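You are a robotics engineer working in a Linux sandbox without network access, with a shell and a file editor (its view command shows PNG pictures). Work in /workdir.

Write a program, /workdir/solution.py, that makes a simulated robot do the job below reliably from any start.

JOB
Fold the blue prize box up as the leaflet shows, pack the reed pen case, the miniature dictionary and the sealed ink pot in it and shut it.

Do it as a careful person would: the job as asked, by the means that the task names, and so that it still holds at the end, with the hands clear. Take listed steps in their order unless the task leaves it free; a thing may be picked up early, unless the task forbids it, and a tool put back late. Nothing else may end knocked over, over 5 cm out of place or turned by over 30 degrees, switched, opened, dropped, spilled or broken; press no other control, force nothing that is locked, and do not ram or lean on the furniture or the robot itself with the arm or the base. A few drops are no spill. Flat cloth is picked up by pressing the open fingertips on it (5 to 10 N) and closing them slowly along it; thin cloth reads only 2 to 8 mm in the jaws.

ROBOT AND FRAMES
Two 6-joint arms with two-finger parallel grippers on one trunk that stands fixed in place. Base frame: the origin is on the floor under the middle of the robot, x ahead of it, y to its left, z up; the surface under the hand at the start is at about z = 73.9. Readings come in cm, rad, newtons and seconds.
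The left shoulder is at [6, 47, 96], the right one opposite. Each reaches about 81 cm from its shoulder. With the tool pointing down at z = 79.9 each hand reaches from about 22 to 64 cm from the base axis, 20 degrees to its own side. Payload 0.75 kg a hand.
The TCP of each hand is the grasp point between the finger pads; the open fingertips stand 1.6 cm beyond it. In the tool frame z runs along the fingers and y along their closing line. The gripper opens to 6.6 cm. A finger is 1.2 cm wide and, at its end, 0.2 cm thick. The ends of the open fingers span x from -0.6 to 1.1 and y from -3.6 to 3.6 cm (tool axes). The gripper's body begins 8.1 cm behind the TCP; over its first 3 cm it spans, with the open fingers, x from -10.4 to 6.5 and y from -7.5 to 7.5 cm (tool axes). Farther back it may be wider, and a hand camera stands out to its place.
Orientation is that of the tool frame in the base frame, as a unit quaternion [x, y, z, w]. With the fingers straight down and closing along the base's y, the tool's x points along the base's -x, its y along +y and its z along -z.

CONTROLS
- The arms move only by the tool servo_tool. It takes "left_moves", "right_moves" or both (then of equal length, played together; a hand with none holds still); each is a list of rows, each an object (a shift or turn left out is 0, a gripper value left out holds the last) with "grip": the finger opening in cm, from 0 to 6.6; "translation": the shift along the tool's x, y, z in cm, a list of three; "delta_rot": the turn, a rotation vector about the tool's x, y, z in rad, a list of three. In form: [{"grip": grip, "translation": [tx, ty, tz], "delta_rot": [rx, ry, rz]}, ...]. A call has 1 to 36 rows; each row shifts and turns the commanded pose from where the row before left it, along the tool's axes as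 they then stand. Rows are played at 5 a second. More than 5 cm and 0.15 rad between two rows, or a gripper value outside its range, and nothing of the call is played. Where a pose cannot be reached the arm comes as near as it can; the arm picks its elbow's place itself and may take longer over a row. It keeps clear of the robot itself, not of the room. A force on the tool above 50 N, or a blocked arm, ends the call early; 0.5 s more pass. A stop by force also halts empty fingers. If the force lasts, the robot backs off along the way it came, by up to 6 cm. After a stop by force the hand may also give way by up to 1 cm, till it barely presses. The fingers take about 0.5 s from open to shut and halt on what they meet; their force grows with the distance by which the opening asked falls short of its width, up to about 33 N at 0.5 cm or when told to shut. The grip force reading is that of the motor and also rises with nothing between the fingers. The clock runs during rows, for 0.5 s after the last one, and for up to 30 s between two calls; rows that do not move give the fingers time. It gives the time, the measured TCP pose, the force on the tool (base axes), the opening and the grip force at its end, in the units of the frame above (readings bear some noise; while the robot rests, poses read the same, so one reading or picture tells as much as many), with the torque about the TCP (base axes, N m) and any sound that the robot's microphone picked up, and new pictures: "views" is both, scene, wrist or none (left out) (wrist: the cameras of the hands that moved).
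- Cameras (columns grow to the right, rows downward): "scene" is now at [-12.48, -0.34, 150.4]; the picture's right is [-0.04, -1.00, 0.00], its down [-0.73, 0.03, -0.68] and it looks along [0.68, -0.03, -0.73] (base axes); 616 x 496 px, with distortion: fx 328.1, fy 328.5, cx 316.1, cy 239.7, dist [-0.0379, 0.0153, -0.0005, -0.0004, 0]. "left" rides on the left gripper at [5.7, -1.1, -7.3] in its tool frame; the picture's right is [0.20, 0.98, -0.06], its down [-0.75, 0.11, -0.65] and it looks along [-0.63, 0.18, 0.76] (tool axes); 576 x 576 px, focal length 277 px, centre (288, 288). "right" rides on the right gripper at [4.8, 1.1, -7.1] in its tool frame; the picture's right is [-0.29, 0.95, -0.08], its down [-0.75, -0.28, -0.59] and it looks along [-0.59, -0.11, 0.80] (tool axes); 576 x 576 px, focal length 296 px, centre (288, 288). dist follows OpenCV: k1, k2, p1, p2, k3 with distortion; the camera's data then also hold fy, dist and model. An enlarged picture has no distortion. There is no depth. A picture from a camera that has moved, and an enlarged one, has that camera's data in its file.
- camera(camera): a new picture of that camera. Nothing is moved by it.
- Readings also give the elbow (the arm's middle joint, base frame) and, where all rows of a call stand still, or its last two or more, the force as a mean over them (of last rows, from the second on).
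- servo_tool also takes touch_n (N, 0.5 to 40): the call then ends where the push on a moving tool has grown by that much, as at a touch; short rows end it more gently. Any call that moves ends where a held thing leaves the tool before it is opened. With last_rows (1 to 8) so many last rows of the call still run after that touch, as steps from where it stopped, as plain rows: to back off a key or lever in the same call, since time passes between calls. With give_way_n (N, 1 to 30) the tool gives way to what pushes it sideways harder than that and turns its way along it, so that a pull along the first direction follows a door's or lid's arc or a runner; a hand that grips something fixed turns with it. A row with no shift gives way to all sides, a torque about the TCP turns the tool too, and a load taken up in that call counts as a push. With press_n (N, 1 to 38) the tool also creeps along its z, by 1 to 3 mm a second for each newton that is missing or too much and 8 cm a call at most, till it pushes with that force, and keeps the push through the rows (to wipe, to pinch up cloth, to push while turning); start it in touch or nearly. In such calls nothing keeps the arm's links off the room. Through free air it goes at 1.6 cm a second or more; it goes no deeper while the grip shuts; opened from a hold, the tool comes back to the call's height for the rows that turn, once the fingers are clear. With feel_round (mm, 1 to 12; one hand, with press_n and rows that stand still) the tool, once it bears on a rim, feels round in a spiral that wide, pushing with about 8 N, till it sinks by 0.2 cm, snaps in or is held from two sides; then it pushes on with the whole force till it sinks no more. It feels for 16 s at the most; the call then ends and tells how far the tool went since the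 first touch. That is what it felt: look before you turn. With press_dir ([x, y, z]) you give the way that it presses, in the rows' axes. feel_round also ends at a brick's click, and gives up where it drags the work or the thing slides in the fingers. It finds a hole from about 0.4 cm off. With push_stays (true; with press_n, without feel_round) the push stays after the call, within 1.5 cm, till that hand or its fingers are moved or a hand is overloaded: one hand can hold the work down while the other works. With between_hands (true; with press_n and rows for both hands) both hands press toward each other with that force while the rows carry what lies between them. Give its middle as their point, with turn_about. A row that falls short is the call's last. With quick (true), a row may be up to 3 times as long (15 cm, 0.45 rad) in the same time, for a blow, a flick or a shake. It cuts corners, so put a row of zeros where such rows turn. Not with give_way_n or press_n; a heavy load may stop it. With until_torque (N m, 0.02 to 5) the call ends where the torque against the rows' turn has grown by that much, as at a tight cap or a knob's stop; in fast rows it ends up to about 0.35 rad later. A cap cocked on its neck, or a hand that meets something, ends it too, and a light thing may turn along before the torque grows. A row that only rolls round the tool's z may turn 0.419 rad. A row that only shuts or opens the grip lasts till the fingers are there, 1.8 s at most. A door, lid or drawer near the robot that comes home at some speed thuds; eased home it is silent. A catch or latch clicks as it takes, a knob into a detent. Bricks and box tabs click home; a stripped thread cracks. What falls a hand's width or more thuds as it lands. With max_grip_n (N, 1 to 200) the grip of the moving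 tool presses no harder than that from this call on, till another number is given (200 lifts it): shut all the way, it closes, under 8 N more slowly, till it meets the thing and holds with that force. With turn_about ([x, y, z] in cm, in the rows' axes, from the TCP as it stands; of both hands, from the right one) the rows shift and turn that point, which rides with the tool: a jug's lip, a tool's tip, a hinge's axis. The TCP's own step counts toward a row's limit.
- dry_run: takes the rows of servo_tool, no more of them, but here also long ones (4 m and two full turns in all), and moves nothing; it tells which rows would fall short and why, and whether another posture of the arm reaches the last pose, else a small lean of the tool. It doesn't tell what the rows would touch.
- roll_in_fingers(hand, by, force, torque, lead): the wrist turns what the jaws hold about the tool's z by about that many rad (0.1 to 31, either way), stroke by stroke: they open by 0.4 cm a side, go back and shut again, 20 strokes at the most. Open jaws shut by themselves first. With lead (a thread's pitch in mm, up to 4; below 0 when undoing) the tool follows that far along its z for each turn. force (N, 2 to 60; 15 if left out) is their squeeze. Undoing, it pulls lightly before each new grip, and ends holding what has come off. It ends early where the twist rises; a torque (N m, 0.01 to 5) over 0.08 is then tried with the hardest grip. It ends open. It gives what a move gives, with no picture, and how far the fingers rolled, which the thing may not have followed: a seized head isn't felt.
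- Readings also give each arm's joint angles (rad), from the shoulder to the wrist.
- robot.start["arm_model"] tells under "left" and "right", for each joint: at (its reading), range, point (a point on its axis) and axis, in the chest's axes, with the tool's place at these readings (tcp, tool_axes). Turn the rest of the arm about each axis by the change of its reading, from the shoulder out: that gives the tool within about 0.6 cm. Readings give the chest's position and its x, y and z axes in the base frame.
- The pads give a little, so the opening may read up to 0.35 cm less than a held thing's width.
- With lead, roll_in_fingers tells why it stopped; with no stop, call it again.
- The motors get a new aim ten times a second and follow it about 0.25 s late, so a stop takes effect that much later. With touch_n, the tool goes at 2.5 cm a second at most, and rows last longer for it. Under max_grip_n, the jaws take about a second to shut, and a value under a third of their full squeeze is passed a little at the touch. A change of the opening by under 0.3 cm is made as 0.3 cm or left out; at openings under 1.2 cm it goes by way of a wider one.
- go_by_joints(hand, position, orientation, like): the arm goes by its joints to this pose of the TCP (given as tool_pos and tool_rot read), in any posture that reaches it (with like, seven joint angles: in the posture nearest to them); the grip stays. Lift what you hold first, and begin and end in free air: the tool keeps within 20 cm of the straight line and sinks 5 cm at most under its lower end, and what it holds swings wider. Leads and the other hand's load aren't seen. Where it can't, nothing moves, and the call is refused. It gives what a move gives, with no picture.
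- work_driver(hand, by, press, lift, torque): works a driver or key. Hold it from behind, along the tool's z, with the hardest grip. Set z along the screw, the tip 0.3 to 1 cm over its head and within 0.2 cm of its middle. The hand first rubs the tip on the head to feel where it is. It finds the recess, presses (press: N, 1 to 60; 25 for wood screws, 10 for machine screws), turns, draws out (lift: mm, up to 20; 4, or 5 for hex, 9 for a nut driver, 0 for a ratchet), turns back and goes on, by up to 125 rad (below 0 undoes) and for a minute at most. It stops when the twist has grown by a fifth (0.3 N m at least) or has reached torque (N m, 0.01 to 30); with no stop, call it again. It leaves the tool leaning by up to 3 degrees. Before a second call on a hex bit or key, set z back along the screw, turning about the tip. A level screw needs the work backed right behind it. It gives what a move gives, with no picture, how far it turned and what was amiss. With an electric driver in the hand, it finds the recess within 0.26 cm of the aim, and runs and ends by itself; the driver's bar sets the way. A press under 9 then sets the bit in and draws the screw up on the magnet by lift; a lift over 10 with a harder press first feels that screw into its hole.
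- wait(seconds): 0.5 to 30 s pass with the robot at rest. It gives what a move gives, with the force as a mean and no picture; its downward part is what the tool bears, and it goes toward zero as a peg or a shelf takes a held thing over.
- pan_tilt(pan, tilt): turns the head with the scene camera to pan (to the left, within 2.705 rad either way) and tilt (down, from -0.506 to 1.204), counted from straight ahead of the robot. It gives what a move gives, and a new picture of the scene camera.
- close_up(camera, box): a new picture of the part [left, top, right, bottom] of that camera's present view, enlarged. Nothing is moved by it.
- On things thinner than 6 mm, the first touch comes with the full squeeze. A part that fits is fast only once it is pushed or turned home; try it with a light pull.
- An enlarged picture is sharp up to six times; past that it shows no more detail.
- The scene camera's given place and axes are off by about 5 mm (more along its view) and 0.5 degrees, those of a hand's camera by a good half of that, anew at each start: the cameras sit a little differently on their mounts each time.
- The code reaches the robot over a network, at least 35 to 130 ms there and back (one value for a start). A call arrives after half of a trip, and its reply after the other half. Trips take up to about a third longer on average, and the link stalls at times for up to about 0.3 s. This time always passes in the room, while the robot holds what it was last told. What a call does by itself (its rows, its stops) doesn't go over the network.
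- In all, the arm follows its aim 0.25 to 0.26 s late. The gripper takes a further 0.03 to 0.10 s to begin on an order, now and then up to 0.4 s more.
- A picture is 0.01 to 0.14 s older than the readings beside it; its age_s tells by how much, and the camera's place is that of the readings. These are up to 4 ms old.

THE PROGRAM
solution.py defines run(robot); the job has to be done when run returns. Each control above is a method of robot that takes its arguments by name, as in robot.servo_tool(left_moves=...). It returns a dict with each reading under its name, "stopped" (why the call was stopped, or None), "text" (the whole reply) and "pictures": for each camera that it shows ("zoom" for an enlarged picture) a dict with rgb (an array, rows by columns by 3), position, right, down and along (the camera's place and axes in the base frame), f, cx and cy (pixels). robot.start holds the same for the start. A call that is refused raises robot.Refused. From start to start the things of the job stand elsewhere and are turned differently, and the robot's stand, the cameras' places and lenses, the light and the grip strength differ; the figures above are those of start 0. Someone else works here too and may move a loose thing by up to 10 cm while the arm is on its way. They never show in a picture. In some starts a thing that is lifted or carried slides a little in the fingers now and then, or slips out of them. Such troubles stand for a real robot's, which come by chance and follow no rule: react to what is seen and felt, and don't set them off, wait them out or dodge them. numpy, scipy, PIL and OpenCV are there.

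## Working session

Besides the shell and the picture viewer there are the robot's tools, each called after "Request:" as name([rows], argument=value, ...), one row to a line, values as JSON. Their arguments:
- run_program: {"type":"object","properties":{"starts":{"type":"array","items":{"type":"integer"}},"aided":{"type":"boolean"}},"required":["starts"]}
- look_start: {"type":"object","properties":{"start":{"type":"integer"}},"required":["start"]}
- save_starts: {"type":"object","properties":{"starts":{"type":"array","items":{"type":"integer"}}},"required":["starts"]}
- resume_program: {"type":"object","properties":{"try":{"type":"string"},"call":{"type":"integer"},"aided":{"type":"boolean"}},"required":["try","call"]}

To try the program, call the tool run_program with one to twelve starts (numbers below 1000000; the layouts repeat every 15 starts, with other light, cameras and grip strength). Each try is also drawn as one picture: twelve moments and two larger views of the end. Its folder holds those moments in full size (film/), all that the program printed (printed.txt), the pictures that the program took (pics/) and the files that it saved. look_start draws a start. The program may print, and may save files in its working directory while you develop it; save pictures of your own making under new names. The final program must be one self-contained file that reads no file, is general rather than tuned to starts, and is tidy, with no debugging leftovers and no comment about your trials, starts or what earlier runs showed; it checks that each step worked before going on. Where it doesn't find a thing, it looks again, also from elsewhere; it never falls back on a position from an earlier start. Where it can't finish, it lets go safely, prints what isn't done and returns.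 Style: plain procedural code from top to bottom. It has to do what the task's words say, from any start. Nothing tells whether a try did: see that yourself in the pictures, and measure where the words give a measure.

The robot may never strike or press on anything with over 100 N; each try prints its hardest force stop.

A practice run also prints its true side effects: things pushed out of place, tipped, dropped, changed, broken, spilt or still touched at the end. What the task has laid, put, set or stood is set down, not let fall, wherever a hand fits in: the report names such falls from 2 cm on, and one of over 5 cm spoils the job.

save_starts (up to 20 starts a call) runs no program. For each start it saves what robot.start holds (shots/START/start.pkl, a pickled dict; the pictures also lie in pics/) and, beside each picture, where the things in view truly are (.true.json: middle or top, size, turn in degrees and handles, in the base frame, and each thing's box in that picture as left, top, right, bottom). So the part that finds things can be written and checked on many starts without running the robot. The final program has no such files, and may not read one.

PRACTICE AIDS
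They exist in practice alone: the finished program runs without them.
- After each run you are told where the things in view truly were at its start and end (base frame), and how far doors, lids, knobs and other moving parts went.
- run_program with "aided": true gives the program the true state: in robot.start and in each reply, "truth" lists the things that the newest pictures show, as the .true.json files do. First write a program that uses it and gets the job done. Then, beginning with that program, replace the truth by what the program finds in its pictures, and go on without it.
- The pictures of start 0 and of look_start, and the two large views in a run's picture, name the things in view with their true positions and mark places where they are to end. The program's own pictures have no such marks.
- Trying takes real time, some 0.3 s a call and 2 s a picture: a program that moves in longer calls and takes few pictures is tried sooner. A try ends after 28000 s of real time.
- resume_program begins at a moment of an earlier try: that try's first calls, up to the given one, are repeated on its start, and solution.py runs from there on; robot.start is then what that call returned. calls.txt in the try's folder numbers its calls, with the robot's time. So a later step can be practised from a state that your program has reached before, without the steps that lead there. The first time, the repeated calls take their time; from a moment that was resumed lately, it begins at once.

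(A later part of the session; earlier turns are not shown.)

```bash
cd /workdir; for r in 061 062; do sed -n '/== 18/,/== 19/p' runs/$r*/log.txt | grep -v "right goal" | cut -c1-130; python3 dev/sm.py $r 17 17|cut -c1-300; python3 dev/sm.py $r 19 25|cut -c1-300; done
```

```text
== 18 roll_front  #276 t504 real 90
   row 12/12 #279 far_fe=102 front=92 inner=23 near_fe=103 top=55 [40.1, -7.2] 1.0 
   row 15/15 #281 far=88 far_fe=90 front=88 inner=82 near=88 near_fe=90 top=82 [40.1, -7.2] 1.0 
   row 5/5 #283 inner=109 top=71 [40.1, -7.2] 1.0 
   [285 528s] heard: click, click
   row 15/15 #286 front=91 inner=101 top=79 [40.2, -7.1] 2.0 
   row 24/24 #288  [40.5, -7.1] 2.0 1
   row 4/4 #290 top=78 [40.4, -6.8] 2.0 
   look #292 d0.6 s0.68 (40.1 -6.5 2.1)   EST top 40/78 inner 81/101 near 82/89
== 19 start_fold near_wing #292 t541 real 138
##### 061_start19
17 raise_front #237 | far=81 far_be=146 far_fe=87 near=82 near_be=88 near_fe=86 | d2.2 top=15 | far_be=83 | (far_fe=116 front=94 inner=10 near=80 near_fe=115 top=46) | far_fe=88 front=53 inner=2 near_fe=86 top=25 EST top 28/25
##### 061_start19
19 start_fold near_wing #292 | EST top 90/78 inner 90/101 | EST top 90/78 inner 90/101 | EST top 90/77 inner 90/102 | EST top 90/77 inner 90/102 | EST top 90/77 inner 90/102 | d1.7 near_wing=20 EST top 90/77 inner 90/102
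20 start_fold far_wing #321 | EST top 90/77 inner 90/102 | EST top 90/77 inner 90/102 | inner=103 top=76 EST top 90/76 inner 90/103 | EST top 90/76 inner 90/103 | EST top 90/76 inner 90/103 | d0.9 far_wing=18 EST top 90/76 inner 90/103
21 start_fold flap #350 | EST top 90/76 inner 90/103 | EST top 90/76 inner 90/103 | d1.2 flap=18 EST top 90/76 inner 90/103
22 fold_wall near_wing #368 | EST top 90/76 inner 90/103 | EST top 90/76 inner 90/103 | EST top 90/76 inner 90/103 | EST top 90/76 inner 90/103 | ins e(0.2 0.1 0.0) p5 | (near_wing=161) | near_wing=96 EST top 90/76 inner 90/103
23 fold_wall far_wing #388 | ins e(-0.0 -0.0 -0.1) p4 | (far_wing=171) | far_wing=100 EST top 90/76 inner 90/103
24 fold_wall flap #399 | ins e(0.1 -0.0 0.0) p7 | (flap=106 lid=3) | flap=61 lid=0 EST top 90/76 inner 90/103
25 raise_back #408 | EST top 90/76 inner 90/103 | EST top 90/76 inner 90/103 | EST top 90/76 inner 90/103 | (inner=105 lid=10) | d0.4 back=45 lid=0 EST top 90/74 inner 90/104
== 18 roll_front  #336 t587 real 448
   row 12/12 #342 far_fe=99 front=92 inner=25 near_fe=99 top=52 [40.7, -7.6] 2.0 
   row 15/15 #344 far=89 far_fe=90 front=89 inner=68 near=89 near_fe=90 top=92 [40.7, -7.6] 2.0 
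   row 5/5 #346 inner=70 [40.7, -7.6] 2.0 
   row 15/15 #349 front=91 inner=77 top=84 [40.7, -7.8] 2.0 1
   [350 616s] stopped in row 7 (right hand): the held thing left the tool; the commanded pose is now the measured one
   row 24/24 #352 back=2 inner=108 top=69 [40.4, -7.5] 3.0 2
   row 24/24 #354 inner=105 top=75 [40.3, -7.5] 2.0 1
   [355 634s] heard: click, click
   row 24/24 #356 inner=94 top=87 [40.5, -7.6] 2.0 2
   row 4/4 #358 back=-0 [40.5, -7.6] 2.0 
   look #360 d0.1 s0.69 (39.9 -7.2 1.9)   EST top 44/86 inner 82/94 near 83/89
== 19 start_fold near_wing #360 t641 real 510
##### 062_start23
17 raise_front #303 | far=81 far_be=147 far_fe=88 near=83 near_be=86 near_fe=85 | far_be=87 | d2.1 inner=9 top=10 EST top 16/10 | (far_fe=95 front=91 inner=25 near_fe=96 top=33) | far_fe=88 front=52 inner=11 near_fe=85 top=17 EST top 28/17 inner 2/11
##### 062_start23
19 start_fold near_wing #360 | d0.4 top=84 | d1.6 near_wing=20
20 start_fold far_wing #390 | d0.4 inner=96 | d0.8 far_wing=20
21 start_fold flap #418 | d0.7 flap=20
22 fold_wall near_wing #438 | ins e(-0.1 -0.1 0.1) p6 | (near_wing=156) | near_wing=92
23 fold_wall far_wing #457 | ins e(-0.1 -0.0 0.1) p4 | (far_wing=153) | far_wing=86
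24 fold_wall flap #467 | ins e(0.1 -0.1 0.0) p4 | (flap=98) | flap=56
25 raise_back #477 | (lid=11) | d0.5 back=45 lid=0 top=82
```

```bash
cd /workdir && ls dev && wc -l dev/*.py
```

```text
base0.py
build.sh
cal.pkl
cal1.py
cal2.py
calib.py
ctl.py
dbg.py
e0.py
e1.py
e2.py
e3.py
ed.py
fake.py
fing.py
fold.py
geo1.py
geo2.py
hands.py
kin.py
lg.sh
mk.py
model.py
model_old.py
pack.py
res.sh
see.py
sheet.py
sm.py
steps.py
t.py
things.py
ti.py
tl.py
tv.py
    42 dev/base0.py
    27 dev/cal1.py
    20 dev/cal2.py
   180 dev/calib.py
   199 dev/ctl.py
   162 dev/dbg.py
     1 dev/e0.py
     1 dev/e1.py
     1 dev/e2.py
    35 dev/e3.py
     6 dev/ed.py
    43 dev/fake.py
    42 dev/fing.py
   321 dev/fold.py
    31 dev/geo1.py
    17 dev/geo2.py
    97 dev/hands.py
    84 dev/kin.py
     9 dev/mk.py
   163 dev/model.py
    93 dev/model_old.py
   133 dev/pack.py
   261 dev/see.py
    12 dev/sheet.py
    23 dev/sm.py
    58 dev/steps.py
    18 dev/t.py
   130 dev/things.py
    23 dev/ti.py
    19 dev/tl.py
    16 dev/tv.py
  2267 total
```

```bash
cd /workdir && cat dev/fold.py
```

```text
from pack import *
# ---------------------------------------------------------------- folding

UPRIGHT = aim(0, 0, 0)
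STARTS = {  # hand, place of the box, from crease to edge, place along the crease, the hand's heading, span, press, roll
    'near': ('right', WORK, 4.32, -4.8, 90, 5.6, 28, 32),
    'far': ('right', WORK, 4.32, -4.8, 90, 5.6, 32, 32),
    'top': ('right', WORK, 4.79, 0, 0, 6.2, 28, 42),
    'near_wing': ('left', (42, -7), 3.5, 19.5, -90, 5.6, 28, 28),
    'far_wing': ('left', PACK, 3.5, 19.5, -90, 5.6, 32, 28),
    'flap': ('left', PACK, 3.5, 0, 0, 5.6, 26, 28)}
SIDE_WALL = dict(hand='right', length=4.32, place=WORK, hold=(4.8, aim(-80, 28, 180)),
                 push=(-3.2, aim(90, 18, 180), 16), bend=147, want=85, least=78)
WING = dict(hand='left', length=3.5, place=PACK, hold=(11.4, aim(90, 29, 90)),
            push=(19.5, aim(-90, 18, 180), 12), bend=157, want=91, least=84)
WALLS = dict(near=SIDE_WALL, far=SIDE_WALL, near_wing=WING, far_wing=WING,
             flap=dict(WING, push=(0, aim(-90, 15, -90), 12), bend=99, want=59, least=48))


def on_table(place):
    return pose(None, (*place, S['box'][2, 3]))


def slide_blank(target):
    """Slides the blank under two fingertips."""
    def tips(B, z, force=0):
        return {h: key(inv(S['box']) @ leaned(h, B @ pose(aim(-90 * s, 18, -90 * s), (0, 8 + 9.5 * s, z))), 0, -force * Z)
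                for h, s in SIDE.items()}

    reach(tips(S['box'], 1.5), within=0.4)
    B = S['box']
    keys = [tips(B, 0.6), tips(B, 0.25, 9)] + [tips(between(B, target, t), 0.25, 9) for t in np.linspace(0.2, 1, 5)]
    work({h: [k[h] for k in keys] for h in SIDE}, 0.6)
    move({h: [key(pose(None, gap(arm['goal'], tip_of(h))[:3] * [1, 1, 0]) @ arm['goal'], push=arm['push'])] for h, arm in ARM.items()}, 0.3)
    work({h: [tips(target, 0.35)[h], tips(target, 2)[h]] for h in SIDE}, 0.6)
    S['box'] = target


def wall_grip(grip, B=np.eye(4), force=0, z=2.8):
    return key(B @ pose(UPRIGHT, (0, -6.32, z)), grip, -force * Z)


def take_box_to(target):
    """Grips the front wall and slides the box by it."""
    reach({'right': wall_grip(3.5)})
    work({'right': [wall_grip(0.5)] * 5 + [wall_grip(0.5, inv(S['box']) @ target)] * 2}, 0.8, turn=0.04, max_grip_n=20)
    S['box'] = target


def let_wall_go():
    work({'right': [wall_grip(0.5)] * 3 + [wall_grip(3.5)] * 3 + [wall_grip(3.5, z=7)]}, max_grip_n=200)


def slide_box(place, within=2.5):
    """Brings the box to where the arms reach the next piece of work well."""
    if apart(S['box'], on_table(place)) > within:
        if S['locked']:
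            take_box_to(on_table(place))
            let_wall_go()
        else:
            slide_blank(on_table(place))
        inspect(*SIDE)
    return apart(S['box'], on_table(place)) <= within


def crease_frame(name, along=0):
    """On a flat crease: x toward the panel's free edge, z up."""
    _, point, axis, _ = PANELS[name]
    axis = np.array([*axis, 0.])
    return pose(np.stack([np.cross(Z, axis), -axis, Z], 1), np.array([*point, 0.]) + along * abs(axis))


def pad(C, R, x, z, width):
    """The pose that has the tip of the outer finger's pad at x, z of a crease's frame; with the width negative, the inner's."""
    return pose(R, apply(C, [x, 0, z]) - np.sign(R[:, 1] @ C[:3, 0]) * R[:, 1] * width / 2)


def tilted(C, tilt, R=UPRIGHT):
    return rotm(np.radians(tilt) * C[:3, 1]) @ R


def outer_spot(name, v, **angles):
    """Where a spot on a panel's outer face goes, as x, z in the frame of the front or back crease."""
    p = apply(frames(angles)[name], [0, v, -HALF])
    return np.array([p[1] * np.sign(v) - 6.65, p[2]])


def start_fold(name):
    """One fingertip presses on the card behind the crease, the other squeezes the edge, and the hand rolls."""
    if S['angles'][name] > 9:
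        return True
    h, place, length, along, heading, span, press, roll = STARTS[name]
    C = crease_frame(name, along)

    def at(tilt, z, grip, force, out=0):
        return key(pad(C, tilted(C, tilt, aim(heading, 0)), length - span - 0.1 + out, z, 0.2 - span), grip, -force * Z)

    persist(slide_box, place, 1.7 if along else 3)
    aside(OTHER[h])
    reach({h: at(6, 1.5, 6.6, 0, 0.5 * span - 2.6)}, within=0.15)
    expect(**{name: (0, 19, 38)})
    landing = [at(6, z, 6.6, force, 0.5 * span - 2.6) for z, force in ((0.85, 0), (0.5, 2))]
    work({h: landing + [at(6, 0.45, span, force) for force in (2, 2, 2, 10, 20, press)]}, 0.3)
    for tilt in range(5, -2, -1):
        work({h: [at(tilt, max(0.1 * tilt - 0.15, HALF), span, press)]})
        inner_tip_bears = (S['box'] @ C)[:3, 1] @ S['reply'][h + '_ft_torque'] > 0.1
        if inner_tip_bears and tilt < 5:
            break
    work({h: [at(tilt, HALF, 3, press)] * 2}, max_grip_n=13)
    for last, squeeze in ((-3, 13), (-13, 12), (-22, 9), (-roll, 6)):
        work({h: [at(a, 0.2, 3, press) for a in range(last, tilt, 3)][::-1]}, max_grip_n=squeeze)
        tilt = last
        if width_of(h) < span - 1.2:
            break
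    move({h: [key(tip_of(h), 3, -press * k * Z) for k in (0.7, 0.4)] + [key(tip_of(h), min(width_of(h) + 0.4, 6.6))] * 2})
    move({h: [raised(tip_of(h), 4)]}, 0.7, max_grip_n=200)
    return inspect(h)[name] > 9


def fold_wall(name):
    """One finger scoops the lifted edge up and bends it well past its angle, since the card springs back."""
    persist(start_fold, name)
    wall = WALLS[name]
    h, length, (along, upright, force) = wall['hand'], wall['length'], wall['push']
    persist(slide_box, wall['place'], 3.5)
    hold(OTHER[h], *wall['hold'])
    C = crease_frame(name, along)
    R, low, way = tilted(C, 5, upright), np.clip(length * sin(S['angles'][name]) - 0.6, 0.1, 0.4), []
    for a in np.linspace(S['angles'][name], wall['bend'] + S['extra'].get(name, 0), 18):
        x, z = (length * cos(a), length * sin(a) - 1.3) if a < 90 else ((length - 1.3) * cos(a), (length - 1.3) * sin(a))
        way.append(pad(C, R, x + HALF * sin(a) - 0.2 * max(cos(a), 0), max(z - HALF * cos(a), low), 6.6))
    reach({h: key(pad(C, R, length + 0.7, low, 6.6), 6.6)})
    expect(**{name: (0, wall['want'], 110)}, **{ear: (-40, -12, 4) for ear in HINGES if PANELS[ear][0] == name})
    work({h: way}, 0.6, max_grip_n=200)
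    insist(h, force)
    wait(7)
    work({h: way[:6:-2]})
    angle = inspect(h)[name]
    if angle > wall['want'] - 25:
        S['extra'][name] = min(S['extra'].get(name, 0) + (wall['want'] - angle) / 0.8, 18)
    return angle > wall['least']


def fold_ear(name):
    """Breaks the crease by the ear's low corner, then pinches the ear toward the side, which the other finger backs."""
    wall, h = PANELS[name][0], 'right' if name.endswith('fe') else 'left'
    side, end = (1 if wall == 'far' else -1), SIDE[h]

    def at(u, v, z, width, force=0):
        return key(pose(aim(-90 * end, 25 + 7 * end, 180), (side * (u - width / 2), end * (6.33 + v), z)), width, -end * force * Y)

    persist(slide_box, WORK, 3.5)
    hold(OTHER[h], *(SIDE_WALL['hold'] if h == 'right' else (-10, aim(80, 18, 180))))
    look(**{wall: (66, 100), name: (-40, 110)})
    first, outside_ear = S['angles'][name], np.clip(abs(corners(np.eye(4), S['angles'], [name])[:, 0]).max() + 1, 11.2, 13.4)
    reach({h: at(outside_ear, 4, 1, outside_ear - 6.8) if first < 45 else at(10, 5, 1.5, 4.3)})
    expect(**{name: (-40, 86, 120), wall: (66, S['angles'][wall], 100)})
    if first < 45:
        work({h: [at(8.9 - 3.8 * sin(a), 4 * cos(a) + 0.5 * sin(a), 1.1, 3.8, 3 * max(sin(a), 0)) for a in np.linspace(min(first, 0), 110, 12)]}, 0.7)
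        work({h: [at(5.3, 3, 1.4, 4.3), at(6.5, 5, 1.5, 4.3), at(10, 5, 1.5, 4.3)]}, 1.2)
    way = [at(10, 2.6, 1.5, 4.3), at(10, 0, 1.8, 5, 3)]
    for a in np.linspace(100, 140, 9):
        outer = np.interp(a, [100, 130], [9.9, 9.05])
        way.append(at(outer, 3.6 * cos(a), 0.015 * a + 0.4, outer - 8.65 + 3.6 * sin(a), 4))
    work({h: way}, 0.5)
    wait(7)
    work({h: way[::-1]}, 0.8)
    return inspect(h)[name] > 70


def raise_front():
    """Scoops the front wall up by its inner half and holds it upright."""
    persist(start_fold, 'top')
    hold('left', 2.2, aim(-90, 40, -90))
    C = crease_frame('front')
    R = tilted(C, 45)
    way = [pad(C, R, 8.3, 0.65, 6.6)]
    for a in np.linspace(2, 92, 16):
        width, spot = np.interp(a, [30, 80], [6.6, 3]), outer_spot('inner', -14.64, front=a, top=20 + 0.25 * a, inner=3 + 0.1 * a)
        way.append(key(pad(C, R, *spot, width), width, 3 * C[:3, :3] @ [-sin(1.5 * a), 0, cos(1.5 * a)]))
    reach({'right': key(pad(C, R, 10, 0.7, 6.6), 6.6)}, within=0.15)
    expect(front=(0, 52, 80), top=(0, 27, 60), inner=(2, 4, 6))
    work({'right': way}, 0.6)
    wait(7)
    work({'right': way[:6:-2]})
    return inspect('right')['front'] > 38


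def roll_front():
    """Rolls the inner wall over the ears, pinches the double wall and rocks it till the tabs click into the floor."""
    hold('left', 2.2, aim(-90, 40, -90))
    C, (front, top, inner) = crease_frame('front'), (S['angles'][name] for name in ('front', 'top', 'inner'))
    first = min(front + top + inner, 170)
    slopes = [first - 27, *(first + (190 - first) * np.array([0, 0.37, 0.77, 1])), 238, 270]
    tables = [front - 14, front, 70, 83, 86, 88, 90], [top - 6, *(top + (42 - top) * np.array([0, 0.31, 0.72, 1])), 54, 70]

    def at(slope):
        front, top = (np.interp(slope, slopes, table) for table in tables)
        x, z = outer_spot('inner', -14.74, front=front, top=top, inner=slope - front - top)
        x += np.interp(slope, [170, 230], [0.3, 0])
        tilt, width = (np.degrees(np.arctan2(z - 1.5, 0.2 - x)), np.hypot(z - 1.5, 0.2 - x)) if slope > 190 else (40, 4.6)
        push = np.interp(slope, [87, 190], [0, 4]) * C[:3, :3] @ [-0.5 * max(sin(slope), 0), 0, cos(min(slope, 180))]
        return key(pad(C, tilted(C, tilt), x, z, -width), width, push)

    def pinch(tilt, grip):
        return key(pose(tilted(C, tilt), (0, -6.33, z)), grip, -4 * Z)

    reach({'right': at(slopes[0])})
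    expect(front=(30, 90, 94), top=(10, 36, 40), inner=(20, 72, 76))
    work({'right': [at(a) for a in np.linspace(slopes[0], 180, 13)[1:]]}, 0.6)
    work({'right': [at(a) for a in range(185, 256, 5)]}, 0.3, max_grip_n=20)
    z = tip_of('right')[2, 3] - S['box'][2, 3]
    work({'right': [pinch(6, 0)] * 5}, max_grip_n=200)
    aside('left')
    rock, clicks = [pinch(a, 0) for a in range(5, -10, -1)], S['clicks']
    work({'right': rock})
    for _ in range(6):
        work({'right': [pinch(-9, 1.4)] * 3 + [pinch(6, 1.4)] * 2 + [pinch(6, 0)] * 4 + rock})
        if S['clicks'] > clicks:
            break
    work({'right': [pinch(0, 6.6)] * 4})
    if inspect('right')['front'] < 80:
        return False
    S['locked'] = dict.fromkeys(('front', 'top', 'inner', 'far', 'near', 'far_fe', 'near_fe'), 90)
    S['angles'].update(S['locked'])
    return True


def raise_back():
    """Tips the box by its front wall, so that a finger gets under the lid, and holds the back wall upright."""
    inspect(*SIDE)
    take_box_to(on_table(PACK))
    edge = pose(None, (0, -6.8, -HALF))
    work({'right': [wall_grip(0.5, edge @ pose(rotm(0.16 * X)) @ inv(edge))]}, 0.8, turn=0.03)
    C = crease_frame('back')
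    R = tilted(C, 45)
    travel({'left': boxed(key(pad(C, R, 21, 4, 6.6), 6.6))}, 11)
    expect(back=(0, 46, 80), lid=(0, 0, 40))
    work({'left': [pad(C, R, 18, 1, 6.6), pad(C, R, 14.6, 0.9, 6.6)]}, 0.8)
    work({'right': [wall_grip(0.5, force=5)]}, turn=0.03)
    way = [pad(C, R, *outer_spot('lid', 20.95, back=a, lid=4 + 0.1 * a), 6.6) for a in np.linspace(8, 90, 14)]
    work({'left': way}, 1)
    wait(7)
    work({'left': way[:4:-1]})
    let_wall_go()
    work({'left': [way[5] @ pose(None, -7 * Z)]})
    return inspect(*SIDE)['back'] > 30


def lower_lid():
    """The right hand holds the box by a side, while the left pushes the lid over till its wings are inside."""
    C, back, lid = crease_frame('back'), S['angles']['back'], S['angles']['lid']

    def side_grip(grip, out=0, force=0):
        return key(pose(aim(90, 35, 0), (-8.7, -3, 3)) @ pose(None, -out * Z), grip, -force * Z)

    def at(back, lid, force=0):
        width, tilt = np.interp(back + lid, [60, 118], [2, 6.3]), np.interp(back + lid, [66, 116], [58, 40])
        return key(pad(C, tilted(C, tilt), *outer_spot('lid', 16.45, back=back, lid=lid), -width - 0.3), width, -force * Z)

    way = [at(a, max(lid, np.interp(a, [38, 70, 80, 88], [0, 10, 16, 26]))) for a in np.linspace(back - 8, 88, 7)]
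    reach({'right': side_grip(2.5), 'left': key(pose(None, 9 * Y) @ way[0][0], way[0][1])})
    expect(back=(30, 55, 94), lid=(0, 35, 96))
    work({'right': [side_grip(0)] * 4 + [side_grip(0, 0, 8)]}, max_grip_n=15)
    work({'left': way + [at(90, max(lid, 36)), at(90, max(lid, 44))]}, 0.6)
    work({'right': [side_grip(0)] * 3 + [side_grip(2.5)] * 3 + [side_grip(2.5, 10)]}, max_grip_n=200)
    work({'left': [at(90, 55, 2), at(90, 61, 2)]}, 0.4)


def astride(*stations):
    """Waypoints through stations, each the place of the lower fingertip and the angle at which the upper one holds the lid."""
    C, way = crease_frame('back'), []
    pairs = [np.r_[low, outer_spot('lid', 21, back=89, lid=lid) - low] for low, lid in stations]
    for a, b in zip(pairs[:1] + pairs, pairs):
        for x, z, across, up in np.linspace(a, b, 2 + int(abs(b - a).max() / 0.3))[1:]:
            width = np.hypot(across, up)
            way.append(key(pad(C, tilted(C, -np.degrees(np.arctan2(up, across))), x, z, -width), width))
    return way


def tuck_flap():
    """The left hand backs the box. One finger of the right bends the flap, and the other leads the lid down."""
    def at(lid, flap, slack=0):
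        return outer_spot('flap', 25.85, back=89, lid=lid, flap=flap), lid - slack

    aside('right')
    S['angles'].update(back=89, lid=59)
    look(lid=(44, 70), far_wing=(0, 100), near_wing=(0, 100))
    lid, flap = S['angles']['lid'], S['angles']['flap']
    reach({'right': astride(at(lid - 6, flap, 8))[0]}, 13, within=0.15)
    expect(back=(30, 87, 94), lid=(0, 68, 96), flap=(-20, 90, 100))
    work({'right': astride(at(lid, flap, 8), at(61, 80, 4), at(63, 98, 2))}, 0.4)
    look(lid=(54, 80))
    work({'right': astride(at(65, 112))}, 0.2, within=0.2)
    work({'right': astride(at(65, 112), at(75, 112), at(75, 112, -4), ((-12.85, 5.6), 82), ((-14.6, 5.3), 84))}, 0.4)


def shut_lid():
    def on_lid(lid):
        return (-15.4, 19.7 - 0.175 * lid), lid

    inspect(*SIDE)
    persist(slide_box, PACK)
    if S['angles']['back'] + S['angles']['lid'] < 164:
        lower_lid()
        tuck_flap()
    else:
        reach({'right': astride(on_lid(70))[0]})
    expect(back=(30, 87, 94), lid=(0, 94, 98), flap=(-20, 86, 100), far_wing=(-10, 90, 100), near_wing=(-10, 90, 100))
    work({'right': astride(on_lid(85), on_lid(92))}, 0.3)
    move({'right': [key(ARM['right']['goal'], push=-2 * Z)]})
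    wait(8)
    work({'left': [pose(None, Y + Z) @ inv(S['box']) @ ARM['left']['goal']]})
    aside('left')
    work({'right': astride(on_lid(84))}, 0.3)
    rest()
    wait(3)
    angles = inspect()
    return angles['back'] + angles['lid'] > 176 and min(angles[name] for name in ('back', 'flap', 'far_wing', 'near_wing')) > 60
```

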